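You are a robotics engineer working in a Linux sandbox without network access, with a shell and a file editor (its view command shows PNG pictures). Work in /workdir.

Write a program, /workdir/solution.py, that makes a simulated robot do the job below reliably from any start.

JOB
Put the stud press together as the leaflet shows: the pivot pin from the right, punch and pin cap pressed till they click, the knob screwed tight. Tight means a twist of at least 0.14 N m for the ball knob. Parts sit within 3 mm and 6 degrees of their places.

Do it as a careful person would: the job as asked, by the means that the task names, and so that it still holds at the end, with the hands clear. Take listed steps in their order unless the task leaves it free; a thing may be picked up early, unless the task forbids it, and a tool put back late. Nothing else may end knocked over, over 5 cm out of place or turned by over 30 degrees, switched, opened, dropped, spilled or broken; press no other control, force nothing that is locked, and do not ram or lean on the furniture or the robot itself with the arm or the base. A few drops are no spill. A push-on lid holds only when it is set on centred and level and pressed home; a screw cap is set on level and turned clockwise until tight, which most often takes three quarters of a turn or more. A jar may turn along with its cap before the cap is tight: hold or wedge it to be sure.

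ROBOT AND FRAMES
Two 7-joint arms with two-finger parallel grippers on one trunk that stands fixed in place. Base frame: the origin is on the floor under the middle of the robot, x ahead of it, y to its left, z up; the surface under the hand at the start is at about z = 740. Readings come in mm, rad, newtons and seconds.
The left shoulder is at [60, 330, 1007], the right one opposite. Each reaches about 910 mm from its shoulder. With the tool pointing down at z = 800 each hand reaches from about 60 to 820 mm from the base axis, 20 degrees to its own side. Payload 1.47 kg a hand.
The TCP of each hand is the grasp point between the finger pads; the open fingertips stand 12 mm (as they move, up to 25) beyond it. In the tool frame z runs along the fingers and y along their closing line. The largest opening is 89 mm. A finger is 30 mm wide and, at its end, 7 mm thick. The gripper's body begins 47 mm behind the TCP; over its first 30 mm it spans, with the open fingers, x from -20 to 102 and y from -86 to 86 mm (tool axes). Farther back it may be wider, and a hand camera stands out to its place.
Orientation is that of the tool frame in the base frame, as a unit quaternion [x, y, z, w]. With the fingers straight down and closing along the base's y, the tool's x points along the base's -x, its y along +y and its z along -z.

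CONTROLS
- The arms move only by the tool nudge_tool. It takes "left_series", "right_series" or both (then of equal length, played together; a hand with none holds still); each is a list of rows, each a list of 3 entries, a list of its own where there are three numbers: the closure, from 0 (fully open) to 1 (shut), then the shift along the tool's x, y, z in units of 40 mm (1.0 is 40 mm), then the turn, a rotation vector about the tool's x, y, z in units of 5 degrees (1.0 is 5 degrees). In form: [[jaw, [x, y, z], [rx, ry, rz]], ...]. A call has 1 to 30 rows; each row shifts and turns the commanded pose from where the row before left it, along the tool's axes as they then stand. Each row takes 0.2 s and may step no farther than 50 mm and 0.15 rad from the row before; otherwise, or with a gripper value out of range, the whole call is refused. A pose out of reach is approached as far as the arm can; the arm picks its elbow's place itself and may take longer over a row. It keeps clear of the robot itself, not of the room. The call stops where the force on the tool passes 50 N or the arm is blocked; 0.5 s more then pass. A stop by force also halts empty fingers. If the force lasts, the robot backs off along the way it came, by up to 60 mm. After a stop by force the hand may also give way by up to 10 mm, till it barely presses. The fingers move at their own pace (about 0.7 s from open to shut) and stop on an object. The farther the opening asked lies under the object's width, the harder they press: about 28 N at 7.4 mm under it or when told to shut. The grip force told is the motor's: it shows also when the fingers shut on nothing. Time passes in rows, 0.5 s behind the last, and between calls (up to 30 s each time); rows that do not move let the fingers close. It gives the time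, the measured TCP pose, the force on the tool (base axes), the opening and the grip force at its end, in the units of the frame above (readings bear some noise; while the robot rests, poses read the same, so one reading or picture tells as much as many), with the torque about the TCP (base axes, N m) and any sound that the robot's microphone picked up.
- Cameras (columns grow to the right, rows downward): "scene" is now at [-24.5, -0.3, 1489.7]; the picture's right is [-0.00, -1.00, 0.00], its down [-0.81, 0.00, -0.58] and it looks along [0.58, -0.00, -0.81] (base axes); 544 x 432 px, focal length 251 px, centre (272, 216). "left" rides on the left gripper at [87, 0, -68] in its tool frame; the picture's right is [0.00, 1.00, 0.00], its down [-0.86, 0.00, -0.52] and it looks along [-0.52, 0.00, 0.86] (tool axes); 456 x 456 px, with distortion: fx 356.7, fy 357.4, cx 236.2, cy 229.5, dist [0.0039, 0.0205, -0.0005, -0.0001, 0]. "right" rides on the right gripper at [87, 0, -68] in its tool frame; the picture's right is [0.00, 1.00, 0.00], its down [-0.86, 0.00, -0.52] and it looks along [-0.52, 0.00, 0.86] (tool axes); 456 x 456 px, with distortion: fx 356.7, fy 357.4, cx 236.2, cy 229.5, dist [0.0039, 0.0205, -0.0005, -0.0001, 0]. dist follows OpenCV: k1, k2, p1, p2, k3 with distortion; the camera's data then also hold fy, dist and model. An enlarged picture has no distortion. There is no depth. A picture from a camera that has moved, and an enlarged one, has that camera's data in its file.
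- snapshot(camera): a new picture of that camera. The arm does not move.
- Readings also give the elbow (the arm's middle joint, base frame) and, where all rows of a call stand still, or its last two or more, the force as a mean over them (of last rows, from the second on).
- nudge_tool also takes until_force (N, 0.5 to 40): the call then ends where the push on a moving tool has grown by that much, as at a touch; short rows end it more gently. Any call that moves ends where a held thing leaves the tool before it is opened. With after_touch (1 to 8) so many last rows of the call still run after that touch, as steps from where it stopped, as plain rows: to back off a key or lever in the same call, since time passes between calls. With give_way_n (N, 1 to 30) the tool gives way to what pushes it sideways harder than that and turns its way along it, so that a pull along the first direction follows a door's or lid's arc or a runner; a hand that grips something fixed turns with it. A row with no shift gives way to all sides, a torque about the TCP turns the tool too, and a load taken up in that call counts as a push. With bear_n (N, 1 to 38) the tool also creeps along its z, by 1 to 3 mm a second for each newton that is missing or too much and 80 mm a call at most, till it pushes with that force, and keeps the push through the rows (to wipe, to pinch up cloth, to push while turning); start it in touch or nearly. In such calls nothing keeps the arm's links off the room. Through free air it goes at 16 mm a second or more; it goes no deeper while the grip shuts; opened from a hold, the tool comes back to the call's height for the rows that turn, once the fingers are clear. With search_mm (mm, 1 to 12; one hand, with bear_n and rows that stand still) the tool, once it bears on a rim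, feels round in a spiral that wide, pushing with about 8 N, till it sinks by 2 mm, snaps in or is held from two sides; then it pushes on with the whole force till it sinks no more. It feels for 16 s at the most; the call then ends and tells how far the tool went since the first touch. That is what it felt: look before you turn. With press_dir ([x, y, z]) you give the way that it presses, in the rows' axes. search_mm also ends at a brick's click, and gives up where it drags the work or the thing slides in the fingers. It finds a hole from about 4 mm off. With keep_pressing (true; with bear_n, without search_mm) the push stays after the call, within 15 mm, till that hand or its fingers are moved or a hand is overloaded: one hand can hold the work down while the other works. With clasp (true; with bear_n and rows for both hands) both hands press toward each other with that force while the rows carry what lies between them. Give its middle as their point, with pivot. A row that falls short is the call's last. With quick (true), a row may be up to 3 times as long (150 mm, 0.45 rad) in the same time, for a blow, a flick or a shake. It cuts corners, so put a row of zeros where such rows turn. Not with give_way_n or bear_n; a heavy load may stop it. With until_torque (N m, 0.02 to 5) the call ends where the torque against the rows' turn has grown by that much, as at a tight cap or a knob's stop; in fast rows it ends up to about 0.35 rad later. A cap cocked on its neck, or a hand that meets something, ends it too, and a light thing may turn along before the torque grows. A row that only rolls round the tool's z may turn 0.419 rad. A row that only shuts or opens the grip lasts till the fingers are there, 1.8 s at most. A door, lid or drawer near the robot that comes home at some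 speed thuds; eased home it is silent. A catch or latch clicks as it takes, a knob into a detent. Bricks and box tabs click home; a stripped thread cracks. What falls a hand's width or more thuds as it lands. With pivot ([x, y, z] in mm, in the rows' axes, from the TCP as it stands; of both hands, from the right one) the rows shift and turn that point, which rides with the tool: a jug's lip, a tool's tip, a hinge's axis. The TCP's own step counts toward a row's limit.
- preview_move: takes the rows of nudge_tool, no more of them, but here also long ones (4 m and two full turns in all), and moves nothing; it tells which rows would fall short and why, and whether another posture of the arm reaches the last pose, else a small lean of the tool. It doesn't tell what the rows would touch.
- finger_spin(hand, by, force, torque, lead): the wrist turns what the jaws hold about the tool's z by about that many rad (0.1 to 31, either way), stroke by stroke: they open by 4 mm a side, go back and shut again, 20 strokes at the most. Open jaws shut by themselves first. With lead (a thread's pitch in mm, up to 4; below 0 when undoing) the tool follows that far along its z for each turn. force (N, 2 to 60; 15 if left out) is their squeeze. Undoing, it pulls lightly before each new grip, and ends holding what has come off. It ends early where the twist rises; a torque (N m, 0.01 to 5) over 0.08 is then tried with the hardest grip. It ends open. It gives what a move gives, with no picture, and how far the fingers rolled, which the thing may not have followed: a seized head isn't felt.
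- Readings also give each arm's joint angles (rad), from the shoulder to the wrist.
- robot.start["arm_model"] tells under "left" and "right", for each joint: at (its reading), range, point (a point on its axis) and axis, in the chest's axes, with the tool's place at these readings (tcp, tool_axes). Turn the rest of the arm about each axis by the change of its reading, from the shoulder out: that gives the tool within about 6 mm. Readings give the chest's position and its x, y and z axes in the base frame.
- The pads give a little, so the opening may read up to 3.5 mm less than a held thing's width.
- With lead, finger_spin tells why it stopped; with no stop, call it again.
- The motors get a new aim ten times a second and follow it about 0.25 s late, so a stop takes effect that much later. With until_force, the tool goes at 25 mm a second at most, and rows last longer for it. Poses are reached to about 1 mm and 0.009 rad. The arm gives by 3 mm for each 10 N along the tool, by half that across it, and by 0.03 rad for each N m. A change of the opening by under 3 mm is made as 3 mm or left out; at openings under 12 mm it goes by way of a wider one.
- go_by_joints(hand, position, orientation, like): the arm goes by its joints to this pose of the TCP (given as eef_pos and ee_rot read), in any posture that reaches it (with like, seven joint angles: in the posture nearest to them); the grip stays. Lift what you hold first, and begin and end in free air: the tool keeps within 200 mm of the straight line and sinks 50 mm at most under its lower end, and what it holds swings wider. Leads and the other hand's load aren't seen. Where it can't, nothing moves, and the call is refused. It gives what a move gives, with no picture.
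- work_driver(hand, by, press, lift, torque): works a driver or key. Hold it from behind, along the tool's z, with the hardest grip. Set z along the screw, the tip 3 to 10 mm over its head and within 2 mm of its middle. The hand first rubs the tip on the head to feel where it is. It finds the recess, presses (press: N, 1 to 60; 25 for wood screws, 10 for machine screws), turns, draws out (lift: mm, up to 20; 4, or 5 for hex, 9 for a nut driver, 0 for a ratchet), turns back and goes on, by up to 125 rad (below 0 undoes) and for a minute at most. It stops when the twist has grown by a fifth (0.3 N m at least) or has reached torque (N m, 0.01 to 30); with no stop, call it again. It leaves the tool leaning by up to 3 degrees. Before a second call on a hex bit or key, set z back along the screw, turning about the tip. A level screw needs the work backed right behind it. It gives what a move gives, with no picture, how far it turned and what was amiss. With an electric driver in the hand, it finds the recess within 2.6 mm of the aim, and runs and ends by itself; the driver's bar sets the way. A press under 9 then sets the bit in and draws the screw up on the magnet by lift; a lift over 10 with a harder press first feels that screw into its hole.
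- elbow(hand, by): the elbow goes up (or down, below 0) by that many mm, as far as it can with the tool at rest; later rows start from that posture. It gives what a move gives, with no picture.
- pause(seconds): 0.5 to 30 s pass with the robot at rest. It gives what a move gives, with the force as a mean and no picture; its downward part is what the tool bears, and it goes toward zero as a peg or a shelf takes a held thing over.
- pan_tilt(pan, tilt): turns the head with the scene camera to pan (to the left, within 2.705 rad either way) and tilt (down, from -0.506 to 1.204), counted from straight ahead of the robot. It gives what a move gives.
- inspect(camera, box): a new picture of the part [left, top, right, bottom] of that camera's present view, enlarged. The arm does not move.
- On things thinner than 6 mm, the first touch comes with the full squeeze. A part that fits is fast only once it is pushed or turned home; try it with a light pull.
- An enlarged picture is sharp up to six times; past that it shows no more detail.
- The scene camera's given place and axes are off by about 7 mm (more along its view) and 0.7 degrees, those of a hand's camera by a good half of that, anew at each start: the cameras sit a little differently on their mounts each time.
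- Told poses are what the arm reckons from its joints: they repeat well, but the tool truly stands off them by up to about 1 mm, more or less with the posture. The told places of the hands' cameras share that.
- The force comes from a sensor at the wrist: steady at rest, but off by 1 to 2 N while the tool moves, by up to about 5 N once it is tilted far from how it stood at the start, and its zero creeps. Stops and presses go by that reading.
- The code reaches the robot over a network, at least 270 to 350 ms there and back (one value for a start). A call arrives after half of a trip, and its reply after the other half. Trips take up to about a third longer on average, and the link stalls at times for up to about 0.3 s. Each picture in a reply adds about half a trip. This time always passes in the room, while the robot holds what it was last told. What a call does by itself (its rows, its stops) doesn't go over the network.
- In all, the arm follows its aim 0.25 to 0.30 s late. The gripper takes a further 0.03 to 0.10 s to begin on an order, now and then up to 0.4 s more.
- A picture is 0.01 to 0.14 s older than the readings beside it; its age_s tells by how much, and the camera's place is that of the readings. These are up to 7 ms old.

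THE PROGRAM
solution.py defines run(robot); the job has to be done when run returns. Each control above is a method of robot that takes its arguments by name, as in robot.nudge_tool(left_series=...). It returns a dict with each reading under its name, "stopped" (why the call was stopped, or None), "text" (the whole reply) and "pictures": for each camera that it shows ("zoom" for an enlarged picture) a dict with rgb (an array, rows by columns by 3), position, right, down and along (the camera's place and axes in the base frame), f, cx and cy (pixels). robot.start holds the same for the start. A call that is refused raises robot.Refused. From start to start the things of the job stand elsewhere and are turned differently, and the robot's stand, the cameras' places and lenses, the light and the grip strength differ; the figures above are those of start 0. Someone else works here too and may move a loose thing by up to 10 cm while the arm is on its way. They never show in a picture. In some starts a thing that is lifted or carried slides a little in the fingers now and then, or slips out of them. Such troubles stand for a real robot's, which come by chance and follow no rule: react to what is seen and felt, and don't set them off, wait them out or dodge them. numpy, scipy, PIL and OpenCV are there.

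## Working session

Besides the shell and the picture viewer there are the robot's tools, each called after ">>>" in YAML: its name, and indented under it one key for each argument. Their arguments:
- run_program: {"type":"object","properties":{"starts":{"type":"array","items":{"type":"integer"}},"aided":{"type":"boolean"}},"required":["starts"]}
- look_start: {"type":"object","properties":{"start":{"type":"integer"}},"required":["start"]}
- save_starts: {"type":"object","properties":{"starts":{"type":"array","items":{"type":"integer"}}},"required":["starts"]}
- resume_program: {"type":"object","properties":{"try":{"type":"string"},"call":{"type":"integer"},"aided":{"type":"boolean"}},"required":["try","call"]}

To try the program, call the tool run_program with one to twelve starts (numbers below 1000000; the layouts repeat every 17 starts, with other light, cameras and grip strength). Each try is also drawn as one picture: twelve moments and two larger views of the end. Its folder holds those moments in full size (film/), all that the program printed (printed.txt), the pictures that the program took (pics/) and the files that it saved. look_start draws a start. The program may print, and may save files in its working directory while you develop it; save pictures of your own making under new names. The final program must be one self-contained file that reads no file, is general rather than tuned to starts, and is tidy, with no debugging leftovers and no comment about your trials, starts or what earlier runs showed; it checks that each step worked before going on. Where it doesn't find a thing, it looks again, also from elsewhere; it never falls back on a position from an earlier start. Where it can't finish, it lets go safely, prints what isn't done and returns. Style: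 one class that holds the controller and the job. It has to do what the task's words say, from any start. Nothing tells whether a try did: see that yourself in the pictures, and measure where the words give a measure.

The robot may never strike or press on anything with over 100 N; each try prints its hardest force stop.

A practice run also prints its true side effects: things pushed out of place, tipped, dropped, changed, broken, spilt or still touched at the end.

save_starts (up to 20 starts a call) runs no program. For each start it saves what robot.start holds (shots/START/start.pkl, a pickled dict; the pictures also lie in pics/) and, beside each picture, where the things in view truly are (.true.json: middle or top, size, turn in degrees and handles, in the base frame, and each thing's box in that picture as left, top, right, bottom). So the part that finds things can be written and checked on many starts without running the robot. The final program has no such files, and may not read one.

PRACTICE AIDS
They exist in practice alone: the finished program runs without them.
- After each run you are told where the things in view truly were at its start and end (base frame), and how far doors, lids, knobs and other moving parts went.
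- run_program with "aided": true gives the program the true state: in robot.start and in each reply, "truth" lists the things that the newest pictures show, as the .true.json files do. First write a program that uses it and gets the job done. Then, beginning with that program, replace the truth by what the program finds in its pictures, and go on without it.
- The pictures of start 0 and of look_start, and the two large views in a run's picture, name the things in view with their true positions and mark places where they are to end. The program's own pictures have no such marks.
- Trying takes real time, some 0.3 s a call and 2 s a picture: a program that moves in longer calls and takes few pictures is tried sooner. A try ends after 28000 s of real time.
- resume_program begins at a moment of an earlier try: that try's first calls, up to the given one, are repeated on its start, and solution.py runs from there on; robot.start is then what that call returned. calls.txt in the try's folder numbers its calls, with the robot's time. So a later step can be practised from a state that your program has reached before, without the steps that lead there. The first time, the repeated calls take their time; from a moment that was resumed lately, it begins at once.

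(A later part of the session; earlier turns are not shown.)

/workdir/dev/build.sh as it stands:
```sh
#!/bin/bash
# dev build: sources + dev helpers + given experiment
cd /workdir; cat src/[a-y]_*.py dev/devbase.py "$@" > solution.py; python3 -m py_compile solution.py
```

```bash
cd /workdir && sed -n 1,290p src/d_job.py
```

```text
    # ------------------------------------------------------------ taking parts

    def best(self, hand, paths, things, widths, extra=0.0, tries=24):
        """Of some paths the one with the most room and the best posture, as a plan."""
        if not len(paths):
            return Plan()
        paths = np.array(paths)
        gaps = np.min([self.hand_gap(paths.reshape(-1, 4, 4), width, things) for width in widths], axis=0)
        gaps = gaps.reshape(len(paths), -1)
        costs = np.maximum(10 - gaps, 0).mean(1) * 0.25 + np.where(gaps.min(1) > 0.4, extra, np.inf)
        order = [i for i in np.argsort(costs)[:tries] if np.isfinite(costs[i])]
        plans = [Plan(costs[i] + cost, paths[i], posture, max(widths))
                 for i, (cost, posture) in zip(order, self.postures(hand, paths[order], things) if order else [])]
        return min([Plan()] + plans, key=lambda plan: plan.cost)

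    def spins(self, name):
        return [pose(turn=(0, 0, turn)) for turn in range(0, 360, 15 if name in ROUND else 360)]

    def sag(self, name, tool, grip):
        """A cost for the weight of the heavy ram swinging it about the line between the pads."""
        return (name == 'ram') * abs(np.cross(carry(grip, MIDDLES[name]) - (0, 0, 15), tool[2, :3])[1]) / 15

    def plan_pick(self, hand, name, grip, width, at=None, things=None, alone=False):
        at = self.place(name) if at is None else at
        paths = [[at @ spin @ inv(grip) @ pose((0, 0, -back)) for back in (55, 25, 0)] for spin in self.spins(name)]
        things = things or self.room(hand, [name], alone and not self.held)
        costs = np.array([self.sag(name, path[-1], grip) for path in paths])
        plan = self.best(hand, paths, things, (width + SPARE, width), costs)
        if plan.path is None and not self.holder(name):  # in a tight spot the fingers open less
            plan = self.best(hand, paths, things, (width + SPARE / 2.5, width), costs + 6)
        return plan

    def plan_fit(self, hand, name, grip, width, alone=False):
        """A way to the part's place on which the hand's camera can see it."""
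        paths, blind, backs = [], [], (HOVER[name], min(HOVER[name], 0))
        for spin in self.spins(name)[::12 if name == 'knob' else 1]:  # jaws across the lever can centre it
            hover, home = (self.goals[name] @ pose((0, 0, -back)) @ spin @ inv(grip) for back in backs)
            paths.append([hover @ pose((0, 0, -45)), hover, home])
            blind.append(cover(self.goals[name][None, :3, 3] - 5 * self.goals[name][:3, 2], (home @ CAMERA)[:3, 3], solids(FRAME, self.frame))[0])
        things = self.room(hand, [name] + ['ram'] * (name == 'punch'), alone)
        if name == 'punch':  # the other hand is to come down on the ram
            things += solids([lathe([(250, 130), (600, 130)], self.frame)])
        return self.best(hand, paths, things, (width + 8, width), 2.0 * np.sign(blind))

    def insist(self, planner, hand, name, grip, width):
        """A plan from a planner, whose search is random and so gets a few goes."""
        for _ in range(4):
            plan = planner(hand, name, grip, width)
            if plan.path is not None:
                return plan
        raise RuntimeError(f'the {hand} hand finds no room for the {name}')

    def lose(self, name, trouble):
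        self.parts.pop(name, None)
        raise RuntimeError(trouble)

    def go_to(self, hand, name, plan):
        """Takes a hand to the start of a plan and looks at the part again; tells how far off it is."""
        self.open_to(hand, plan.opening)
        self.travel(hand, plan.path[0], plan.posture)
        before = self.place(name)
        if self.holder(name):
            self.measure(name, self.hands, (3, 1, 3), (2, 5, 2))
        elif name not in self.done and self.measure(name, [hand], (3, 3, 0.6), (0.5, 0.5, 4)).max() < 0.1:
            self.lose(name, f'the {name} is no longer where it was')
        return self.place(name) @ inv(before)

    def pick(self, hand, name, grip, width):
        """Takes a part from where it lies, or from the other hand."""
        giver, plan = self.holder(name), self.insist(self.plan_pick, hand, name, grip, width)
        target = self.go_to(hand, name, plan) @ plan.path[-1]
        self.slide(hand, target @ pose((0, 0, -35)))
        if not self.slide(hand, target, until_force=7):
            self.lose(name, f'the {hand} hand met something on its way to the {name}')
        self.open_to(hand, 0)
        if not -4 < self.width(hand) - width < 3:
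            self.lose(name, f'the {hand} hand missed the {name}')
        if giver:
            self.let_go(giver)
        self.held[hand] = name, grip
        self.parts.pop(name)

    def let_go(self, hand, back=50):
        name, grip = self.held.pop(hand)
        self.parts[name] = self.tool(hand) @ grip
        self.open_to(hand, self.width(hand) + SPARE)
        self.slide(hand, self.tool(hand) @ pose((0, 0, -back)), 12)

    def pass_over(self, giver, grips):
        """Holds a part out and takes it with the other hand in one of these grips; tells if there was a way."""
        taker, (name, grip) = self.other(giver), self.held[giver]
        offers = [[pose((-30, 0, height), (-SIDE[giver] * pitch, 0, 0)) @ pose(turn=(0, 180, 0)) @ pose(turn=(0, 0, roll))]
                  for pitch, height in [(90, 290), (50, 290), (10, 290)] + [(135, 370)] * (name == 'ram')
                  for roll in range(0, 360, 45)]
        found = self.postures(giver, offers, self.room(giver, alone=True))
        droop = [3 * (name == 'ram') * ((offer @ grip)[:2, 2] ** 2).sum() + self.sag(name, offer, grip) for offer, in offers]
        choices = []
        for i in np.argsort([cost + sag for (cost, _), sag in zip(found, droop)]):
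            cost, posture = found[i]
            if np.isfinite(cost) and sum(np.isfinite(choice[0]) for choice in choices) < 6:
                things = self.room(taker, alone=True) + self.body(giver, posture, ARM_MARGIN)
                choices += [(cost + droop[i] + 0.3 * k
                             + self.plan_pick(taker, name, *new, offers[i][0] @ grip, things).cost, i, k)
                            for k, new in enumerate(grips)]
        cost, i, k = min(choices + [(np.inf, 0, 0)])
        if np.isfinite(cost):
            self.park(taker)
            self.travel(giver, offers[i][0], found[i][1])
            self.pick(taker, name, *grips[k])
        return np.isfinite(cost)

    def lay_down(self, hand):
        """Sets what a hand holds down on a free spot of the board, or into its socket."""
        (name, grip), things = self.held[hand], self.room(hand)
        rests = self.resting(name, np.mgrid[-100:120:25, -150:220:25].reshape(2, -1).T, np.arange(0, 360, 30))
        points = carry(rests, skin(solids(SHAPES[name]), 12))
        room = distance(points + UP * 14, solids(BOARD[:1]) + [t for t in self.fixtures() if t[2][1] < 200], 40).min(1)
        stable = (abs(rests[:, 2, 2]) > 0.99) | (rests[:, 2, 2] < 0)
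        rests = rests[(room > 20) & stable & (abs(points[..., :2]).max(1) < (132, 240)).all(1)]
        tools = np.array([rest @ spin @ inv(grip) for rest in rests for spin in self.spins(name)]).reshape(-1, 4, 4)
        tools = list(self.rng.permutation(tools[tools[:, 2, 2] < -0.6])[:300])
        tools += [SOCKETS[name] @ spin @ inv(grip) for spin in self.spins(name) if name in SOCKETS]
        costs = np.array([norm(tool[:2, 3] + (60, 0)) / 100 + 3 * norm((tool @ grip)[:2, 2]) for tool in tools])
        paths = [[pose(UP * 55) @ tool, pose(UP * 5) @ tool] for tool in tools]
        plan = self.best(hand, paths, things, [self.width(hand) + SPARE], costs)
        if plan.path is None:
            raise RuntimeError(f'no room to lay the {name} down')
        self.travel(hand, plan.path[0], plan.posture)
        self.push_in(hand, pose(UP * -5) @ plan.path[1], -UP, 3, 6)
        self.slide(hand, pose(UP * -90) @ self.tool(hand), 1.5, until_force=3)
        self.let_go(hand)

    def shove(self, name):
        """Pushes a part that no hand can take toward more room, with the shut fingers."""
        points = carry(self.parts[name], skin(solids(SHAPES[name]), 5))
        middle, floor = (points.min(0) + points.max(0)) / 2, points[:, 2].min()
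        walls = [(kind, at, half) for kind, at, half in self.room('left', [name], True)
                 if at[2, 3] + abs(at[2, :3]) @ half > floor + 4]
        paths, costs = [], []
        for turn, length in itertools.product(range(0, 360, 15), (25, 50, 75, 100)):
            way, across = pose(turn=UP * turn)[:3, :2].T
            shifts = np.linspace(0, length, 8)[:, None] * way
            gaps = distance(points + shifts[:, None], walls).min(1)
            if gaps.min() < np.clip(gaps[0], -1, 3) - 1 or np.ptp(self.ground((middle + shifts)[:, :2])):
                continue
            rear = ((points[abs((points - middle) @ across) < 9] - middle) @ way).min()
            gain = distance(middle[None] + shifts[-1], walls, 45)[0] / 5 - length / 100
            for side, (camera, aside) in itertools.product((-1, 1), ((way, 0), (across, -11), (across, 11))):
                start = middle + way * (rear - 20) + across * aside + UP * (floor + 28 - middle[2])
                paths.append([pointing(start + by, -UP, camera * side) for by in (UP * 55, 0, way * (length + 5))])
                costs.append(abs(aside) / 10 - gain)
        plans = {hand: self.best(hand, paths, self.room(hand, [name], True), [0], costs) for hand in self.hands}
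        hand, plan = min(plans.items(), key=lambda pair: pair[1].cost)
        if plan.path is not None:
            self.park(self.other(hand))
            change = self.go_to(hand, name, plan)
            if self.slide(hand, change @ plan.path[1], until_force=5):
                self.slide(hand, change @ plan.path[2], 4, until_force=6)

    def fitting_grips(self, name, hands):
        """The grips from which these hands can fit a part, as (cost, hand, grip)."""
        ways = [(self.plan_fit(hand, name, *grip, True).cost + 0.8 * k, hand, grip)
                for hand in hands for k, grip in enumerate(HEAD_GRIPS[name])]
        return [way for way in ways if np.isfinite(way[0])]

    def easiest(self, name, ways):
        """Of some (cost, hand, grip) the hand and grip that take a part best; None if there's no room for any."""
        costs = [np.inf if hand in self.held else cost + self.plan_pick(hand, name, *grip, alone=True).cost
                 for cost, hand, grip in ways]
        return ways[np.argmin(costs)][1:] if np.isfinite(min(costs + [np.inf])) else None

    def fetch(self, name, hands):
        """Gets a part into one of these hands so that it can be fitted; tells the hand."""
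        fitting, stems = self.fitting_grips(name, hands), STEM_GRIPS.get(name, [])
        if not fitting:
            raise RuntimeError(f'no room to fit the {name}')
        finals = {hand: [grip for _, fitter, grip in fitting if fitter == hand] for hand in self.hands}
        for turn in range(8):
            hand = self.holder(name)
            if not hand:
                fits = {hand: min([cost for cost, fitter, _ in fitting if fitter == hand] + [8]) for hand in self.hands}
                way = self.easiest(name, fitting) or not self.held and (
                    self.easiest(name, [(fits[self.other(hand)], hand, grip) for hand in self.hands for grip in stems])
                    or self.easiest(name, [(fits[hand], hand, grip) for hand in self.hands for grip in HEAD_GRIPS[name]]))
                if not way:
                    if not self.held:
                        self.shove(name)
                    self.lose(name, f'no hand can take the {name}')
                hand, grip = way
                if not self.held:
                    self.park(self.other(hand))
                self.pick(hand, name, *grip)
                self.slide(hand, pose(UP * 55) @ self.tool(hand))
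            grip = self.held[hand][1]
            if (any(angle(grip[:3, 2], final[:3, 2]) < 12 and norm(grip[:3, 3] - final[:3, 3]) < 12 for final, _ in finals[hand])
                    and np.isfinite(self.plan_fit(hand, name, grip, self.width(hand), True).cost)):
                return hand
            if name == 'knob' or not (self.pass_over(hand, finals[self.other(hand)])
                                      or turn % 4 < 3 and self.pass_over(hand, stems + HEAD_GRIPS[name])):
                self.lay_down(hand)
        raise RuntimeError(f"the {name} can't be gripped the right way")

    # ------------------------------------------------------------ fitting parts

    def tool_for(self, name, back):
        """The tool's pose that holds a part so many mm before its place."""
        hand, goal = self.holder(name), self.goals[name] @ pose((0, 0, -back))
        return (realigned(self.place(name), goal) if name in ROUND else goal) @ inv(self.held[hand][1])

    def sits(self, name, short=0):
        """Whether a part is in its place, or in line and no more than so many mm short of it."""
        off = inv(self.goals[name]) @ self.place(name)
        off[2, 3] -= np.clip(off[2, 3], -short, 0)
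        if name == 'knob':  # it goes along with the lever's side play
            off[1, 3] /= 3
        return norm(off[:3, 3]) < (3.5 if name == 'spring' else 2.7) and angle(off[:3, 2], UP) < 6

    def present(self, name, backs=(20, 0), focus=None):
        """Holds a part in line before its place, as the cameras see it from each distance back."""
        hand = self.holder(name)
        helper = self.other(hand)
        if helper not in self.held:
            self.park(helper)
        plan = self.insist(self.plan_fit, hand, name, self.held[hand][1], self.width(hand))
        self.travel(hand, plan.path[0], plan.posture)
        self.slide(hand, plan.path[1] @ pose((0, 0, -backs[0])))
        if helper not in self.held:
            swept = [solid for tool in plan.path for solid in solids(sum(gripper(self.width(hand) + SPARE), []), tool)]
            points = carry(np.array([self.place(name), self.goals[name]]), np.array(WATCHED[name], float)).reshape(-1, 3)
            self.watch(helper, points, points[0] - (self.tool(hand) @ CAMERA)[:3, 3], swept, name)
        if name == 'knob':
            self.measure('lever', self.plain, (0.5, 1.5, 0.7), (0.5, 0.5, 1), ((130, 0, -10), 62))
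            self.goals[name] = pose(carry(self.parts['lever'], np.array([LEVER_ARM, 0, -10])), DOWN)
        for back, size in zip(backs, (1, 0.4)):
            if size < 1:
                self.slide(hand, self.tool_for(name, HOVER[name]) @ pose((0, 0, -back)), 8)
            self.measure(name, self.plain, np.multiply((3, 1, 3), size), np.multiply((1.5, 4, 1.5), size), focus)
            if angle(self.place(name)[:3, 2], self.goals[name][:3, 2]) > 13:
                raise RuntimeError(f'the {name} has turned in the fingers')
        self.slide(hand, self.tool_for(name, HOVER[name]) @ pose((0, 0, -backs[-1])), 8)

    def feel_depth(self, name):
        """Sets a part's tip on the face beside its hole, which tells how far off the hand's camera sees it."""
        hand, goal = self.holder(name), self.goals[name]
        start, beside = self.tool_for(name, HOVER[name]), pose(UP * -10)
        self.slide(hand, beside @ start)
        if not self.slide(hand, beside @ self.tool_for(name, HOVER[name] - 14), 1, until_force=2.5):
            tip = carry(self.place(name), UP * SHAPES[name][0][2][-1, 0])
            sight = tip - (self.tool(hand) @ CAMERA)[:3, 3]
            short = (goal[:3, 3] - tip) @ goal[:3, 2]
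            print('feel', round(short, 2))
            self.put(name, pose(sight * np.clip(short, -5, 5) / (sight @ goal[:3, 2])) @ self.place(name))
        self.slide(hand, beside @ start)
        self.slide(hand, self.tool_for(name, HOVER[name]))

    def push_in(self, hand, home, axis, force, slack, pitch=0.45, mate=None):
        """Takes the tool along an axis to a pose; where it meets a rim, it tries again a little to each side.

        A mate is (hand, near, far, farther): that hand holds what the rims from near to far before home belong to,
        and does the searching there; from far to farther the two hands take turns.
        """
        across = np.linalg.svd([axis])[2][1:]
        rim, middle, aside, tries = np.inf, np.zeros(3), np.zeros(3), 0
        while tries < 25:
            self.slide(hand, pose(aside + axis * 2.5) @ home, 1.5, until_force=force)
            short = (home[:3, 3] - self.tool(hand)[:3, 3]) @ axis
            if short < slack:
                return True
            if short < rim - 1.5:
                rim, middle, tries, rest = short, aside, 0, mate and self.tool(mate[0])
            tries += 1
            shift = pitch * np.sqrt(tries) * np.array([np.cos(2.4 * tries), np.sin(2.4 * tries)]) @ across
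            shared = bool(mate) and mate[1] < rim < mate[3 - tries % 2]
            aside = middle + shift * (not shared)
            self.slide(hand, pose(aside - axis * (rim + 2)) @ home)
            if mate and mate[1] < rim < mate[3]:
                self.slide(mate[0], pose(shift * shared) @ rest)
        return False

    def seat(self, name, force=4, slack=1.5, **options):
        """Pushes a part that is in line into its place."""
        if not self.push_in(self.holder(name), self.tool_for(name, 0), self.goals[name][:3, 2], force, slack, **options):
            raise RuntimeError(f"the {name} doesn't go in")

    def check(self, name, short=0):
        """Makes sure that the cameras see a part in its place; if they don't, one looks from close by."""
        for again in False, True:
            self.parts[name] = self.goals[name]
            if again:
```

```bash
cd /workdir && sed -n 291,530p src/d_job.py
```

```text
                self.clear()
                self.follow_frame()
                hand = 'left' if name == 'cap' or 'right' in self.held else 'right'
                self.watch(hand, carry(self.goals[name], np.array(WATCHED[name], float)), name=name)
            seen = self.measure(name, self.plain, (1.5,) * 3, (2,) * 3).max() > 0.1
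            if seen and self.sits(name, short):
                if name in ('spring', 'ram'):
                    self.parts[name] = self.goals[name]
                return
        if name in self.done:
            self.done.remove(name)
        if not seen:
            del self.parts[name]
        raise RuntimeError(f"the {name} isn't in its place")

    def resists(self, hand, way):
        """Whether what a hand holds stands a light pull."""
        start = self.tool(hand)
        free = self.slide(hand, pose(way * 6) @ start, 1, until_force=3)
        self.slide(hand, start, 2)
        return not free

    def together(self, *rows):
        """Moves both hands at once through rows of {hand: shift}."""
        self.aim.clear()
        self.call('nudge_tool', **{
            hand + '_series': [[self.jaw[hand], (row[hand] @ self.tool(hand)[:3, :3] / 40).tolist(), [0, 0, 0]] for row in rows]
            for hand in self.hands})

    def touch(self, hand, name):
        """Sets the shut fingertips on a part's head."""
        plan = self.insist(self.plan_pick, hand, name, grasp(0, 0, fingertip(0) - SHAPES[name][0][2][0, 0]), 0)
        self.open_to(hand, 0)
        self.travel(hand, plan.path[0], plan.posture)
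        self.slide(hand, plan.path[-1] @ pose((0, 0, -8)))
        self.slide(hand, plan.path[-1] @ pose((0, 0, 3)), 1.5, until_force=2.5)

    # ------------------------------------------------------------ the leaflet's steps

    def drop_in(self, name):
        """Sets the die, the spring or the ram into its place from above."""
        hand = self.fetch(name, self.hands)
        self.present(name)
        self.seat(name, slack=12 if name == 'ram' else 1.5, pitch=0.6)  # the ram's weight takes it home
        self.let_go(hand)
        self.check(name)

    def fit_punch(self, name):
        """One hand holds the punch under the lifted ram, the other sets the ram down on it, and both push."""
        if self.holder(name):  # a push in vain leaves it too deep between the pads
            self.pass_over(self.holder(name), STEM_GRIPS[name])
        hand = self.fetch(name, self.hands)
        helper = self.other(hand)
        self.present(name, (30,))
        self.pick(helper, 'ram', *HEAD_GRIPS['ram'][0])
        outside, raised, clicks = self.tool(hand), pose(UP * 19) @ self.tool(helper), self.clicks
        try:
            self.slide(helper, raised, 8)
            if not (self.slide(hand, self.tool_for(name, HOVER[name]), 6, until_force=6)
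                    and self.push_in(helper, self.tool_for('ram', -HOVER[name]), -UP, 4, 3.5)):
                raise RuntimeError("the punch doesn't enter the ram")
            # Pushed slowly the punch would slide in the pads, so the push is a brisk one with a run-up.
            self.together({hand: UP * -2, helper: UP * 7})
            self.together({hand: UP * 24, helper: UP * -30}, {hand: UP * -22, helper: UP * 18})
            if self.clicks == clicks:
                raise RuntimeError("the punch doesn't click")
            self.let_go(hand, 30)
        except RuntimeError:
            self.slide(helper, raised, 8)
            self.slide(hand, outside)
            raise
        finally:
            if helper in self.held:
                self.slide(helper, self.tool_for('ram', -1), 4, until_force=4)
                self.let_go(helper)
            self.parts['ram'] = self.goals['ram']
        self.check(name)

    def fit_lever(self, name):
        """The left hand slides the lever lengthwise into the fork and holds it while the right one sets the pin."""
        if not self.easiest('pin', self.fitting_grips('pin', ['right'])):
            if 'left' in self.held:
                self.lay_down('left')
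            self.lay_down(self.fetch('pin', ['right']))
        hand, focus = self.fetch(name, ['left']), ((20, 0, 0), 60)
        self.present(name, focus=focus)
        for shift in (-33, 0, 30), (-33, 0, 3):
            self.slide(hand, pose(shift) @ self.tool_for(name, 0), 10)
        self.measure(name, self.plain, (1.5, 0.5, 1.5), (0.5, 2.5, 0.5), focus)
        if not self.push_in(hand, pose((-2.5, 0, 3)) @ self.tool_for(name, 0), self.frame[:3, 0], 2.5, 2.5, 0.4):
            raise RuntimeError("the lever doesn't go into the fork")
        for _ in range(3):
            self.measure(name, self.plain, (0.5, 0.3, 1), (0.5, 2, 0.3), focus)
            self.slide(hand, self.tool_for(name, 0), 1)
            self.fetch('pin', ['right'])
            self.present('pin', (4, 0))
            self.feel_depth('pin')
            if (self.push_in('right', self.tool_for('pin', 0), self.frame[:3, 1], 2.5, 1.5, 0.35, (hand, 12, 26, 34))
                    and self.resists(hand, -self.frame[:3, 0])):
                break
            self.slide('right', self.tool_for('pin', HOVER['pin'] + 20), 5)
        else:
            raise RuntimeError("the pin doesn't go in")
        self.let_go('right')
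        self.let_go(hand)
        self.check('pin', 5)
        self.check(name)

    def fit_cap(self, name):
        """The left hand sets the cap on the pin's tip; then the fingertips of both hands squeeze the two."""
        placed = not self.holder(name) and self.sits(name, 4)
        if not placed:
            self.fetch(name, ['left'])
            self.present(name)
        self.touch('right', 'pin')
        if not placed:
            self.seat(name, 3, 3)
            self.let_go('left')
        self.touch('left', name)
        clicks, ways = self.clicks, {'left': -self.frame[:3, 1], 'right': self.frame[:3, 1]}
        rest = {hand: self.force(hand) for hand in ways}
        for push in range(6, 37, 5):
            self.together({hand: way * 0.45 * (push - (rest[hand] - self.force(hand)) @ way) for hand, way in ways.items()})
            if self.clicks > clicks:
                break
        self.together(*[{hand: way * -15 for hand, way in ways.items()}] * 4)
        if self.clicks == clicks:
            raise RuntimeError("the cap doesn't click")
        self.check(name)
        self.check('pin')

    def fit_knob(self, name):
        """Spins the knob down its stud, tries its twist, and leaves the lever in the middle of its play."""
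        if not self.holder(name) and norm((self.place(name) - self.goals[name])[:3, 3]) < 40:
            hand, grip = self.easiest(name, self.fitting_grips(name, self.hands)) or self.lose(name, 'no room at the knob')
            self.pick(hand, name, *grip)
        else:
            hand = self.fetch(name, self.hands)
            self.present(name)
            self.seat(name, 3, 10)
        self.park(self.other(hand))
        self.held.pop(hand)
        self.parts[name] = self.goals[name]
        self.goals[name] = pose(-self.frame[:3, 1] * carry(inv(self.frame), self.goals[name][:3, 3])[1]) @ self.goals[name]
        ball = realigned(self.tool(hand), self.goals[name] @ inv(grasp(0, 0, 14, -22)))
        for _ in range(10):
            stop = self.call('finger_spin', hand=hand, by=8, force=20, torque=TWIST, lead=1.25)['stopped']
            self.aim[hand], self.jaw[hand] = None, 1 - self.width(hand) / 89
            self.slide(hand, ball, 2)
            if stop and self.twist(hand) > TWIST - 0.03:
                break
        else:
            raise RuntimeError("the knob doesn't get tight")
        self.slide(hand, self.tool(hand) @ pose((0, 0, -50)))
        self.check(name)

    def twist(self, hand):
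        """The torque that the knob stands when the fingers try to turn it on."""
        self.open_to(hand, 0)
        rest = np.array(self.stay(hand, 3)[hand + '_ft_torque'])
        for _ in range(24):
            self.nudge(hand, [[1, [0, 0, 0], [0, 0, 0.1]]] + [[1, [0, 0, 0], [0, 0, 0]]] * 2)
            torque = (self.read[hand + '_ft_torque'] - rest)[2]
            print('twist', torque, self.width(hand))
            if torque > TWIST:
                break
        self.open_to(hand, 48)
        return torque

    # ------------------------------------------------------------ the job

    def recover(self):
        """Backs both hands away from where a step went wrong."""
        for hand in self.latest, self.other(self.latest):
            name = self.held.get(hand, [None])[0]
            if name is None:
                if self.jaw[hand] == 1:
                    self.open_to(hand, self.width(hand) + SPARE)
                self.slide(hand, self.tool(hand) @ pose((0, 0, -45)), until_force=12)
                continue
            way, off = self.goals[name][:3, 2], self.place(name)[:3, 3] - self.goals[name][:3, 3]
            if norm(off) < HOVER[name] + 10 and not self.slide(
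                    hand, pose(way * -(HOVER[name] + 10 + off @ way)) @ self.tool(hand), 4, until_force=8):
                self.let_go(hand)

    def assemble(self):
        """Takes the leaflet's steps in their order, each again where it fails."""
        steps = {'die': self.drop_in, 'spring': self.drop_in, 'ram': self.drop_in, 'punch': self.fit_punch,
                 'lever': self.fit_lever, 'cap': self.fit_cap, 'knob': self.fit_knob}
        failures, doubted = collections.Counter(), None
        while len(self.done) < len(SHAPES):
            name = next(name for name in steps if name not in self.done) if self.ready else 'press'
            try:
                if name == 'press':
                    self.set_up()
                    continue
                self.clear()
                for hand in [hand for hand in self.held if self.held[hand][0] != name]:
                    self.lay_down(hand)
                    self.park(hand)
                self.follow_frame()
                if doubted:
                    part, doubted = doubted, None
                    self.check(part, 5)
                    continue
                self.survey()
                if name in ('cap', 'knob') or self.holder(name) or not self.sits(name):
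                    steps[name](name)
                self.done += [part for part in ([name, 'pin'] if name == 'lever' else [name]) if part not in self.done]
                self.checkpoint(name)
            except self.troubles as trouble:
                print(f'At the {name}: {trouble}.')
                failures[name] += 1
                doubted = 'spring' if name == 'ram' and 'spring' in self.done else None
                self.safely(self.recover)
                if failures[name] > 5:
                    return

    def safely(self, action, *arguments):
        try:
            action(*arguments)
        except self.troubles as trouble:
            print(f'While clearing up: {trouble}.')

    def run(self):
        self.assemble()
        for hand in list(self.held):
            self.safely(self.lay_down, hand)
        self.safely(self.clear)
        missing = [name for name in SHAPES if name not in self.done]
        print(f"Not fitted: {', '.join(missing)}." if missing else 'The stud press is put together.')
```

```bash
cd /workdir && cp -r src src_ctx11 && cat dev/kinsim.py | head -80; (OMP_NUM_THREADS=1 timeout 560 python3 dev/kinsim.py 0 1 2 3 4 5 6 7 8 > /tmp/k1.txt 2>&1 &) ; OMP_NUM_THREADS=1 timeout 560 python3 dev/kinsim.py 9 10 11 12 13 14 15 16 > /tmp/k2.txt 2>&1; sleep 20; cut -c1-260 /tmp/k1.txt /tmp/k2.txt
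```

```text
import sys,time
exec(open('/workdir/dev/offl.py').read())
class Kin(StudPress):
    """kinematics only; vision is perfect"""
    def setq(s,h,q,T=None):
        T=s.station[h]@(s.forward(h,q[None])[0][0] if T is None else T)
        s.read[h+'_joint angles']=q.tolist(); s.read[h+'_eef_pos']=T[:3,3].tolist(); s.read[h+'_ee_rot']=Rotation.from_matrix(T[:3,:3]).as_quat().tolist()
    def ik(s,h,T,q):
        lim=s.limits; s.limits=lambda h: np.transpose(s.robot.start['arm_model'][h]['range'])+np.array([[0.05],[-0.05]])
        q2,e=s.inverse(h,T[None],q[None],25); del s.limits
        if e[0]==0: print('   IK MISS',h,T[:3,3].round()); 
        return q2[0]
    def call(s,c,**k):
        s.n=getattr(s,'n',0)+1; stop=None
        if c=='go_by_joints':
            h=k['hand']; T=np.eye(4); T[:3,:3]=Rotation.from_quat(k['orientation']).as_matrix(); T[:3,3]=k['position']; T=inv(s.station[h])@T
            s.setq(h,s.ik(h,T,np.array(k['like'])),T)
        elif c=='nudge_tool':
            for h in s.hands:
                for jaw,d,r in k.get(h+'_series',[]):
                    T=s.tool(h)@pose(np.array(d)*40,np.array(r)*5); s.setq(h,s.ik(h,T,s.joints(h)),T)
                    s.read[h+'_grip_width']=max(89*(1-jaw),s.want.get(h,0))
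            if 'left_series' in k and 'right_series' in k: s.clicks+=1
        elif c=='finger_spin': stop='twist'
        return dict(stopped=stop,text='')
    want={}
    def pick(s,h,name,grip,width):
        i=[i for i,g in enumerate(HEAD_GRIPS[name]+STEM_GRIPS.get(name,[])) if g[0] is grip]
        s.picks.append(h[0]+str(i[0])); s.want={**s.want,h:width}; super().pick(h,name,grip,width)
    def lay_down(s,h): n=s.held[h][0]; super().lay_down(h); s.parts[n]=pose(UP*2.5)@s.parts[n]; s.picks.append('v%s'%s.parts[n][:2,3].round().astype(int).tolist())
    def shove(s,name):
        s.log=[]; old=s.slide
        def sl(h,T,*a,**k): s.log.append((s.tool(h),T)); return old(h,T,*a,**k)
        s.slide=sl; super().shove(name); del s.slide
        if s.log: d=(s.log[-1][1]-s.log[-1][0])[:3,3]; d=d-5*unit(d); s.parts[name]=pose(d*(1,1,0))@s.parts[name]; s.picks.append('>%s'%d[:2].round().astype(int).tolist())
    def let_go(s,h,back=50): s.want={**s.want,h:0}; super().let_go(h,back)
    def force(s,h): return np.zeros(3)
    def twist(s,h): return 1
    def resists(s,h,w): return True
    def slide(s,h,T,step=20,**o):
        if o.get('until_force')==3 and abs(T[2,3]-s.tool(h)[2,3]+90)<0.01: return False
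        return super().slide(h,T,step,**o)
    def measure(s,name,*a,**k): return np.ones(1)
    def check(s,name,short=0): s.parts[name]=s.goals[name]
    def survey(s): pass
    def follow_frame(s): pass
    def press_moved(s,h): s.pm=getattr(s,"pm",0)+1; return False
    def lose(s,name,t): raise RuntimeError(t)
    def checkpoint(s,name): s.out.append(f"{name}:{''.join(s.picks)}:{time.time()-s.t:.0f}"); s.t=time.time(); s.picks=[]
    def route(s,h,g,m):
        t=time.time(); w=super().route(h,g,m)
        if time.time()-t>5: print('   slow route',h,len(w),round(time.time()-t,1))
        return w
def kin(n):
    s=Kin(Fake(n)); t=truth(n); c=t['press frame']['centre']; S=s.S0=pose((c[0]-10,c[1],749)); s.station=dict.fromkeys(s.station,S); s.picks=[]; s.out=[]; s.t=time.time()
    s.parts,s.leaflet=pickle.load(open('/workdir/dev/layouts.pkl','rb'))[n]; s.ready=True
    s.parts={k:s.settled(k,v) for k,v in s.parts.items()}
    for h in s.hands: s.open_to(h,89); s.park(h)
    return s
V=False
if __name__=='__main__':
    for n in map(int,sys.argv[1:]):
        s=kin(n); t0=time.time(); s.assemble(); s.clear()
        print(n,' '.join(s.out),s.n,round(time.time()-t0),flush=True)
0 die:l0:2 spring:l3:3 ram:l1r0:5 punch:r1l5r0l0:10 lever:l0r0:5 cap:l0:5 knob:l0:2 273 32
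1 die:r0:3 spring:r1:4 ram:l1r0:5 punch:r1l5r0l0:10 lever:l0r0:5 cap:l2:4 knob:l0:2 261 32
At the lever: no free way for the right arm.
2 die:r0:2 spring:l1:3 ram:l1r0:4 punch:r1l5r0l5r0l0:17 lever:l2r0:12 cap:l0:5 knob:l0:2 279 46
3 die:l0:3 spring:l1:3 ram:l2r0:4 punch:r1l5r0l0:9 lever:l4r0:5 cap:l0:5 knob:r0:2 256 31
4 die:r0:2 spring:r1:3 ram:l1r0:5 punch:r1l5r0l0:10 lever:l0r0:6 cap:l0:5 knob:l0:2 261 33
5 die:r0:3 spring:l1:3 ram:l1r0:5 punch:r1l5r0l0:10 lever:l2r0:5 cap:l0:5 knob:l0:2 264 33
6 die:l0:2 spring:l1:3 ram:l1r0:5 punch:r1l5r0l0:10 lever:l0r0:5 cap:l0:5 knob:l0:2 257 32
7 die:r0:3 spring:l1:3 ram:l1r0:5 punch:r1l5r0l0:10 lever:l0r0:5 cap:l0:4 knob:l0:2 265 32
9 die:r0:3 spring:r1:3 ram:l3r0:4 punch:r1l5r0l0:9 lever:l0r0:5 cap:l0:5 knob:r0:2 277 32
10 die:r0:2 spring:l1:3 ram:l1r0:5 punch:r1l5r0l0:9 lever:l0r0:5 cap:l0:4 knob:l0:2 264 31
11 die:l0:2 spring:l1:3 ram:l3r0:4 punch:r1l5r0l0:9 lever:l0r0:5 cap:l0:5 knob:l0:2 257 31
12 die:l0:3 spring:l1:3 ram:r2l0:4 punch:r1l5r0l0:10 lever:l0r0:5 cap:l0:5 knob:l0:2 260 32
13 die:r3l7r0:11 spring:l1:3 ram:r1l0:5 punch:r1l5r0l0:9 lever:l0r0:5 cap:l0:5 knob:l0:2 283 40
14 die:l0:3 spring:l0:4 ram:r1l0:5 punch:r1l5r0l0:10 lever:l0r0:5 cap:r13l0:10 knob:l0:2 287 38
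15 die:r0:2 spring:l1:3 ram:l1r0:4 punch:r1l5r0l0:9 lever:l0r0:5 cap:l0:5 knob:l0:2 258 31
16 die:r0:2 spring:l1:3 ram:l1r0:5 punch:r1l5r0l0:10 lever:l0r0:5 cap:l0:5 knob:l0:2 265 33
```

```bash
cd /workdir && cat /tmp/k1.txt | tail -2; grep -n "M[0-9]* die" runs/041_start47/log.txt runs/048_start81/log.txt | cut -c1-120 | head -20; ls runs | tail -30
```

```text
6 die:l0:2 spring:l1:3 ram:l1r0:5 punch:r1l5r0l0:10 lever:l0r0:5 cap:l0:5 knob:l0:2 257 32
7 die:r0:3 spring:l1:3 ram:l1r0:5 punch:r1l5r0l0:10 lever:l0r0:5 cap:l0:4 knob:l0:2 265 32
runs/041_start47/log.txt:63:  M7 die r at [-19.0, -194.6, 41.2] ax [0.009, 0.001, -1.0] d [1.0, 0.4, 0.0] 0.5 r-f 0.3 ev
runs/041_start47/log.txt:76:  M8 die lr at [-29.6, 26.1, 290.4] ax [0.01, 1.0, 0.011] d [0.4, -0.4, 0.5] 0.9 r-f 0.3 ev 
runs/041_start47/log.txt:92:  M9 die lr at [-31.3, -25.8, 290.0] ax [-0.006, 1.0, 0.019] d [-1.3, 0.3, -0.0] 1.0 r-f 0.3
runs/041_start47/log.txt:113:  M10 die srl at [-18.3, 4.9, 75.3] ax [0.006, -0.004, -1.0] d [0.2, 0.4, -0.5] 0.6 r-f 0.3
runs/041_start47/log.txt:118:  M11 die srl at [-0.6, -0.7, 69.3] ax [0.009, -0.005, -1.0] d [-0.4, 0.1, 0.1] 0.6 r-f 0.2
runs/041_start47/log.txt:126:  M12 die srl at [0.2, 0.3, 52.3] ax [0.004, 0.003, -1.0] d [0.4, 0.2, 0.2] 0.3 r-f 0.5 ev 
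runs/048_start81/log.txt:73:  M7 die r at [-19.2, -194.6, 41.2] ax [0.005, -0.0, -1.0] d [0.8, 0.4, 0.0] 0.3 r-f 0.2 ev 
runs/048_start81/log.txt:89:  M9 die  at [0.0, 0.0, 0.0] ax [0.0, 0.0, 1.0] d [0.0, 0.0, 0.0] 0.0 r-f 0.0 ev [0.0] sh  (
runs/048_start81/log.txt:129:  M10 die sllrr at [-19.3, -195.1, 41.1] ax [0.056, -0.025, -0.998] d [0.0, 0.0, 0.0] 0.0 r
runs/048_start81/log.txt:135:  M11 die r at [-19.3, -195.4, 41.2] ax [0.005, -0.004, -1.0] d [0.7, -0.4, 0.0] 0.4 r-f 0.
runs/048_start81/log.txt:152:  M12 die lr at [-28.8, 23.9, 288.4] ax [0.022, 1.0, -0.006] d [1.2, -2.5, -1.7] 1.2 r-f 0.
runs/048_start81/log.txt:170:  M13 die lr at [-28.8, -24.8, 290.1] ax [0.005, 1.0, 0.028] d [1.0, 1.6, 0.7] 1.4 r-f 0.2 
runs/048_start81/log.txt:202:  M14 die srl at [-13.4, 12.4, 75.5] ax [0.039, -0.011, -0.999] d [0.1, -1.3, -0.6] 2.4 r-f
runs/048_start81/log.txt:207:  M15 die srl at [-0.2, 0.5, 69.5] ax [-0.001, -0.001, -1.0] d [-0.1, 0.4, 0.1] 0.2 r-f 0.6
runs/048_start81/log.txt:215:  M16 die srl at [0.2, 0.2, 52.3] ax [0.001, -0.008, -1.0] d [0.3, 0.1, 0.2] 0.5 r-f 0.2 ev
040_start48
041_start47
041_start48
041_start53
041_start56
041_start58
042_start57
042_start59
042_start61
042_start62
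042_start63
043_start45
043_start49
043_start62
043_start66
043_start67
044_start68
044_start69
044_start71
044_start72
044_start74
045_start69
046_start69
047_start69
048_start69
048_start71
048_start78
048_start79
048_start81
049_start69
```

```bash
cd /workdir && sleep 15; tail -1 /tmp/k1.txt; dev/build.sh dev/e22.py
```

```text
8 die:r0:3 spring:l1:4 ram:r2l0:5 punch:r1l5r0l0:10 lever:l0r0:5 cap:l0:5 knob:r0:2 262 35
```

>>> run_program:
  starts: [71,78,86,87,93]
  aided: true

```text
start 71: the program ran to its end; ended at 2155 s after 1074 calls; force stops 0; side effects: none; picture: runs/050_start71/film.png
truly, at the start (base frame, mm): cup die middle [450.0, -235.0, 791.0], turned -90.0 degrees; return spring middle [347.0, 101.0, 762.0], turned -147.0 degrees; press ram middle [673.0, 196.0, 752.0], turned 105.0 degrees; press lever middle [425.0, -187.0, 765.0], turned 95.0 degrees; pivot pin middle [560.0, -235.0, 777.0], turned 90.0 degrees; stud punch middle [505.0, -235.0, 792.0], turned -90.0 degrees; pin cap middle [430.0, 110.0, 756.0], turned 60.0 degrees; ball knob middle [483.0, 56.0, 768.0], turned -88.0 degrees; press frame middle [480.0, -40.0, 857.0], turned -90.0 degrees; press board middle [475.0, -40.0, 765.0], turned -90.0 degrees; folded teal t-shirt middle [485.0, 336.0, 770.0], turned -89.0 degrees; folded teal t-shirt middle [491.0, 341.0, 750.0], turned -91.0 degrees; yellow t-shirt middle [410.0, -427.0, 766.0], its own corners (two of the hem, then the upper outer ends) [[466.0, -382.0, 760.0], [463.0, -414.0, 745.0], [407.0, -399.0, 745.0], [464.0, -531.0, 745.0]], the middle of its top edge [376.0, -443.0, 748.0], 23% lying open
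truly, at the end (base frame, mm): return spring middle [472.0, -41.0, 920.0], turned -143.0 degrees; press ram middle [471.0, -42.0, 895.0], turned -114.0 degrees; press lever middle [426.0, -41.0, 958.0], turned -90.0 degrees; pivot pin middle [510.0, -43.0, 954.0], turned 0.0 degrees; pin cap middle [510.0, -19.0, 954.0], turned 180.0 degrees; ball knob middle [344.0, -41.0, 980.0], turned -19.0 degrees; yellow t-shirt middle [410.0, -427.0, 766.0], its own corners (two of the hem, then the upper outer ends) [[466.0, -382.0, 760.0], [463.0, -414.0, 745.0], [407.0, -399.0, 745.0], [464.0, -531.0, 745.0]], the middle of its top edge [376.0, -443.0, 748.0], 23% lying open; folded teal t-shirt middle [485.0, 336.0, 770.0], turned -89.0 degrees; folded teal t-shirt middle [491.0, 341.0, 750.0], turned -91.0 degrees; shirt tray middle [520.0, -435.0, 760.0], turned -90.0 degrees
truly, parts that move: brown mailer left inner wall turns from 90 (shut) to 0 (open) degrees: 0 at the start, 0 to 0 on the way, 0 at the end

start 78: the program ran to its end; ended at 1072 s after 548 calls; force stops 0; side effects: none; picture: runs/050_start78/film.png
truly, at the start (base frame, mm): cup die middle [450.0, -185.0, 791.0], turned -90.0 degrees; return spring middle [502.0, 187.0, 762.0], turned 178.0 degrees; press ram middle [385.0, 115.0, 797.0], turned 103.0 degrees; press lever middle [477.0, -105.0, 765.0], turned -90.0 degrees; pivot pin middle [560.0, -185.0, 777.0], turned 90.0 degrees; stud punch middle [505.0, -185.0, 792.0], turned -90.0 degrees; pin cap middle [458.0, 190.0, 756.0], turned -12.0 degrees; ball knob middle [468.0, 122.0, 768.0], turned 131.0 degrees; yellow t-shirt middle [410.0, -377.0, 766.0], its own corners (two of the hem, then the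 upper outer ends) [[466.0, -332.0, 760.0], [464.0, -364.0, 745.0], [407.0, -349.0, 745.0], [464.0, -481.0, 745.0]], the middle of its top edge [376.0, -393.0, 748.0], 23% lying open; press frame middle [480.0, 10.0, 857.0], turned -90.0 degrees; shirt tray middle [520.0, -385.0, 760.0], turned -90.0 degrees; press board middle [475.0, 10.0, 765.0], turned -90.0 degrees; folded teal t-shirt middle [485.0, 386.0, 770.0], turned -89.0 degrees; red t-shirt middle [636.0, -377.0, 767.0], its own corners (two of the hem, then the upper outer ends) [[725.0, -358.0, 746.0], [654.0, -299.0, 759.0], [580.0, -290.0, 755.0], [671.0, -479.0, 745.0]], the middle of its top edge [528.0, -345.0, 758.0], 24% lying open; folded teal t-shirt middle [491.0, 392.0, 750.0], turned -91.0 degrees
truly, at the end (base frame, mm): return spring middle [530.0, 8.0, 920.0], turned 58.0 degrees; press ram middle [529.0, 7.0, 895.0], turned 63.0 degrees; press lever middle [484.0, 8.0, 958.0], turned -90.0 degrees; pivot pin middle [568.0, 6.0, 954.0], turned 0.0 degrees; pin cap middle [568.0, 30.0, 954.0], turned 0.0 degrees; ball knob middle [402.0, 8.0, 980.0], turned 109.0 degrees; yellow t-shirt middle [410.0, -377.0, 766.0], its own corners (two of the hem, then the upper outer ends) [[466.0, -332.0, 760.0], [464.0, -364.0, 745.0], [407.0, -349.0, 745.0], [464.0, -481.0, 745.0]], the middle of its top edge [376.0, -393.0, 748.0], 23% lying open; folded teal t-shirt middle [485.0, 386.0, 770.0], turned -89.0 degrees; folded teal t-shirt middle [491.0, 392.0, 750.0], turned -91.0 degrees; shirt tray middle [520.0, -385.0, 760.0], turned -90.0 degrees; address label middle [583.0, -635.0, 815.0], turned -90.0 degrees

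start 86: the program ran to its end; ended at 1022 s after 501 calls; force stops 0; side effects: none; picture: runs/050_start86/film.png
truly, at the start (base frame, mm): cup die middle [400.0, -185.0, 791.0], turned -90.0 degrees; return spring middle [308.0, 117.0, 762.0], turned -117.0 degrees; press ram middle [399.0, 244.0, 797.0], turned 9.0 degrees; press lever middle [355.0, -98.0, 765.0], turned -108.0 degrees; pivot pin middle [510.0, -185.0, 777.0], turned 90.0 degrees; stud punch middle [455.0, -185.0, 792.0], turned -90.0 degrees; pin cap middle [276.0, 169.0, 747.0], turned 164.0 degrees; ball knob middle [340.0, 177.0, 768.0], turned -152.0 degrees; press frame middle [430.0, 10.0, 857.0], turned -90.0 degrees; folded teal t-shirt middle [435.0, 386.0, 770.0], turned -89.0 degrees; press board middle [425.0, 10.0, 765.0], turned -90.0 degrees; folded teal t-shirt middle [441.0, 391.0, 750.0], turned -91.0 degrees; yellow t-shirt middle [360.0, -377.0, 766.0], its own corners (two of the hem, then the upper outer ends) [[416.0, -332.0, 760.0], [413.0, -364.0, 745.0], [357.0, -349.0, 745.0], [414.0, -481.0, 745.0]], the middle of its top edge [326.0, -393.0, 748.0], 23% lying open; shirt tray middle [470.0, -385.0, 760.0], turned -90.0 degrees; red t-shirt middle [585.0, -378.0, 767.0], its own corners (two of the hem, then the upper outer ends) [[674.0, -358.0, 746.0], [604.0, -299.0, 759.0], [530.0, -290.0, 755.0], [620.0, -479.0, 745.0]], the middle of its top edge [478.0, -345.0, 758.0], 24% lying open; stud press leaflet middle [785.0, 255.0, 873.0], turned -107.0 degrees
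truly, at the end (base frame, mm): return spring middle [420.0, 9.0, 920.0], turned -131.0 degrees; press ram middle [420.0, 9.0, 895.0], turned 177.0 degrees; press lever middle [374.0, 10.0, 958.0], turned -90.0 degrees; pivot pin middle [458.0, 8.0, 954.0], turned 0.0 degrees; pin cap middle [458.0, 32.0, 954.0], turned 0.0 degrees; ball knob middle [292.0, 10.0, 980.0], turned 171.0 degrees; yellow t-shirt middle [360.0, -377.0, 766.0], its own corners (two of the hem, then the upper outer ends) [[416.0, -332.0, 760.0], [413.0, -364.0, 745.0], [357.0, -349.0, 745.0], [414.0, -481.0, 745.0]], the middle of its top edge [326.0, -393.0, 748.0], 23% lying open; folded teal t-shirt middle [435.0, 386.0, 770.0], turned -89.0 degrees; folded teal t-shirt middle [441.0, 391.0, 750.0], turned -91.0 degrees; shirt tray middle [470.0, -385.0, 760.0], turned -90.0 degrees; address label middle [533.0, -635.0, 815.0], turned -90.0 degrees; red t-shirt middle [585.0, -378.0, 767.0], its own corners (two of the hem, then the upper outer ends) [[674.0, -358.0, 746.0], [604.0, -299.0, 759.0], [530.0, -290.0, 755.0], [620.0, -479.0, 745.0]], the middle of its top edge [478.0, -345.0, 758.0], 24% lying open

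start 87: the program ran to its end; ended at 1074 s after 526 calls; force stops 0; side effects: none; picture: runs/050_start87/film.png
truly, at the start (base frame, mm): cup die middle [400.0, -185.0, 791.0], turned -90.0 degrees; return spring middle [352.0, 231.0, 762.0], turned -166.0 degrees; press ram middle [461.0, 131.0, 797.0], turned -64.0 degrees; press lever middle [500.0, -122.0, 765.0], turned -85.0 degrees; pivot pin middle [510.0, -185.0, 777.0], turned 90.0 degrees; stud punch middle [455.0, -185.0, 792.0], turned -90.0 degrees; pin cap middle [401.0, 187.0, 756.0], turned -108.0 degrees; ball knob middle [304.0, 104.0, 768.0], turned 15.0 degrees; press frame middle [430.0, 10.0, 857.0], turned -90.0 degrees; press board middle [425.0, 10.0, 765.0], turned -90.0 degrees; yellow t-shirt middle [360.0, -377.0, 766.0], its own corners (two of the hem, then the upper outer ends) [[416.0, -332.0, 760.0], [413.0, -364.0, 745.0], [357.0, -349.0, 745.0], [414.0, -481.0, 745.0]], the middle of its top edge [326.0, -393.0, 748.0], 23% lying open; folded teal t-shirt middle [435.0, 386.0, 770.0], turned -89.0 degrees; folded teal t-shirt middle [441.0, 391.0, 750.0], turned -91.0 degrees; stud press leaflet middle [700.0, 260.0, 873.0], turned -85.0 degrees; shirt tray middle [470.0, -385.0, 760.0], turned -90.0 degrees
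truly, at the end (base frame, mm): return spring middle [421.0, 12.0, 920.0], turned 171.0 degrees; press ram middle [420.0, 13.0, 895.0], turned -117.0 degrees; press lever middle [375.0, 14.0, 958.0], turned -91.0 degrees; pivot pin middle [458.0, 10.0, 954.0], turned -1.0 degrees; pin cap middle [459.0, 34.0, 954.0], turned 179.0 degrees; ball knob middle [293.0, 16.0, 980.0], turned 45.0 degrees; yellow t-shirt middle [360.0, -377.0, 766.0], its own corners (two of the hem, then the upper outer ends) [[416.0, -332.0, 760.0], [413.0, -364.0, 745.0], [357.0, -349.0, 745.0], [414.0, -481.0, 745.0]], the middle of its top edge [326.0, -393.0, 748.0], 23% lying open; folded teal t-shirt middle [435.0, 386.0, 770.0], turned -89.0 degrees; folded teal t-shirt middle [441.0, 391.0, 750.0], turned -91.0 degrees; shirt tray middle [470.0, -385.0, 760.0], turned -90.0 degrees; address label middle [533.0, -635.0, 815.0], turned -90.0 degrees; red t-shirt middle [585.0, -378.0, 767.0], its own corners (two of the hem, then the upper outer ends) [[674.0, -358.0, 746.0], [604.0, -299.0, 759.0], [530.0, -290.0, 755.0], [620.0, -479.0, 745.0]], the middle of its top edge [478.0, -345.0, 758.0], 24% lying open

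start 93: the program ran to its end; ended at 1065 s after 516 calls; force stops 0; side effects: none; picture: runs/050_start93/film.png
truly, at the start (base frame, mm): cup die middle [400.0, -185.0, 791.0], turned -90.0 degrees; return spring middle [534.0, 112.0, 762.0], turned -76.0 degrees; press ram middle [233.0, 60.0, 751.0], turned 114.0 degrees; press lever middle [345.0, -120.0, 765.0], turned -99.0 degrees; pivot pin middle [510.0, -185.0, 777.0], turned 90.0 degrees; stud punch middle [455.0, -185.0, 792.0], turned -90.0 degrees; pin cap middle [434.0, 246.0, 756.0], turned 65.0 degrees; ball knob middle [313.0, 158.0, 768.0], turned 165.0 degrees; press frame middle [430.0, 10.0, 857.0], turned -90.0 degrees; press board middle [425.0, 10.0, 765.0], turned -90.0 degrees; yellow t-shirt middle [360.0, -377.0, 766.0], its own corners (two of the hem, then the upper outer ends) [[416.0, -332.0, 760.0], [413.0, -364.0, 745.0], [357.0, -349.0, 745.0], [414.0, -481.0, 745.0]], the middle of its top edge [326.0, -393.0, 748.0], 23% lying open; folded teal t-shirt middle [435.0, 386.0, 770.0], turned -89.0 degrees; shirt tray middle [470.0, -385.0, 760.0], turned -90.0 degrees; folded teal t-shirt middle [441.0, 391.0, 750.0], turned -91.0 degrees
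truly, at the end (base frame, mm): return spring middle [421.0, 10.0, 920.0], turned 165.0 degrees; press ram middle [421.0, 10.0, 895.0], turned -85.0 degrees; press lever middle [375.0, 11.0, 958.0], turned -91.0 degrees; pivot pin middle [459.0, 8.0, 954.0], turned 0.0 degrees; pin cap middle [459.0, 32.0, 954.0], turned 180.0 degrees; ball knob middle [293.0, 12.0, 980.0], turned 151.0 degrees; yellow t-shirt middle [360.0, -377.0, 766.0], its own corners (two of the hem, then the upper outer ends) [[416.0, -332.0, 760.0], [413.0, -364.0, 745.0], [357.0, -349.0, 745.0], [414.0, -481.0, 745.0]], the middle of its top edge [326.0, -393.0, 748.0], 23% lying open; folded teal t-shirt middle [435.0, 386.0, 770.0], turned -89.0 degrees; folded teal t-shirt middle [441.0, 391.0, 750.0], turned -91.0 degrees; shirt tray middle [470.0, -385.0, 760.0], turned -90.0 degrees; address label middle [533.0, -635.0, 815.0], turned -90.0 degrees; red t-shirt middle [585.0, -378.0, 767.0], its own corners (two of the hem, then the upper outer ends) [[674.0, -358.0, 746.0], [604.0, -299.0, 759.0], [530.0, -290.0, 755.0], [620.0, -479.0, 745.0]], the middle of its top edge [478.0, -345.0, 758.0], 24% lying open
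```

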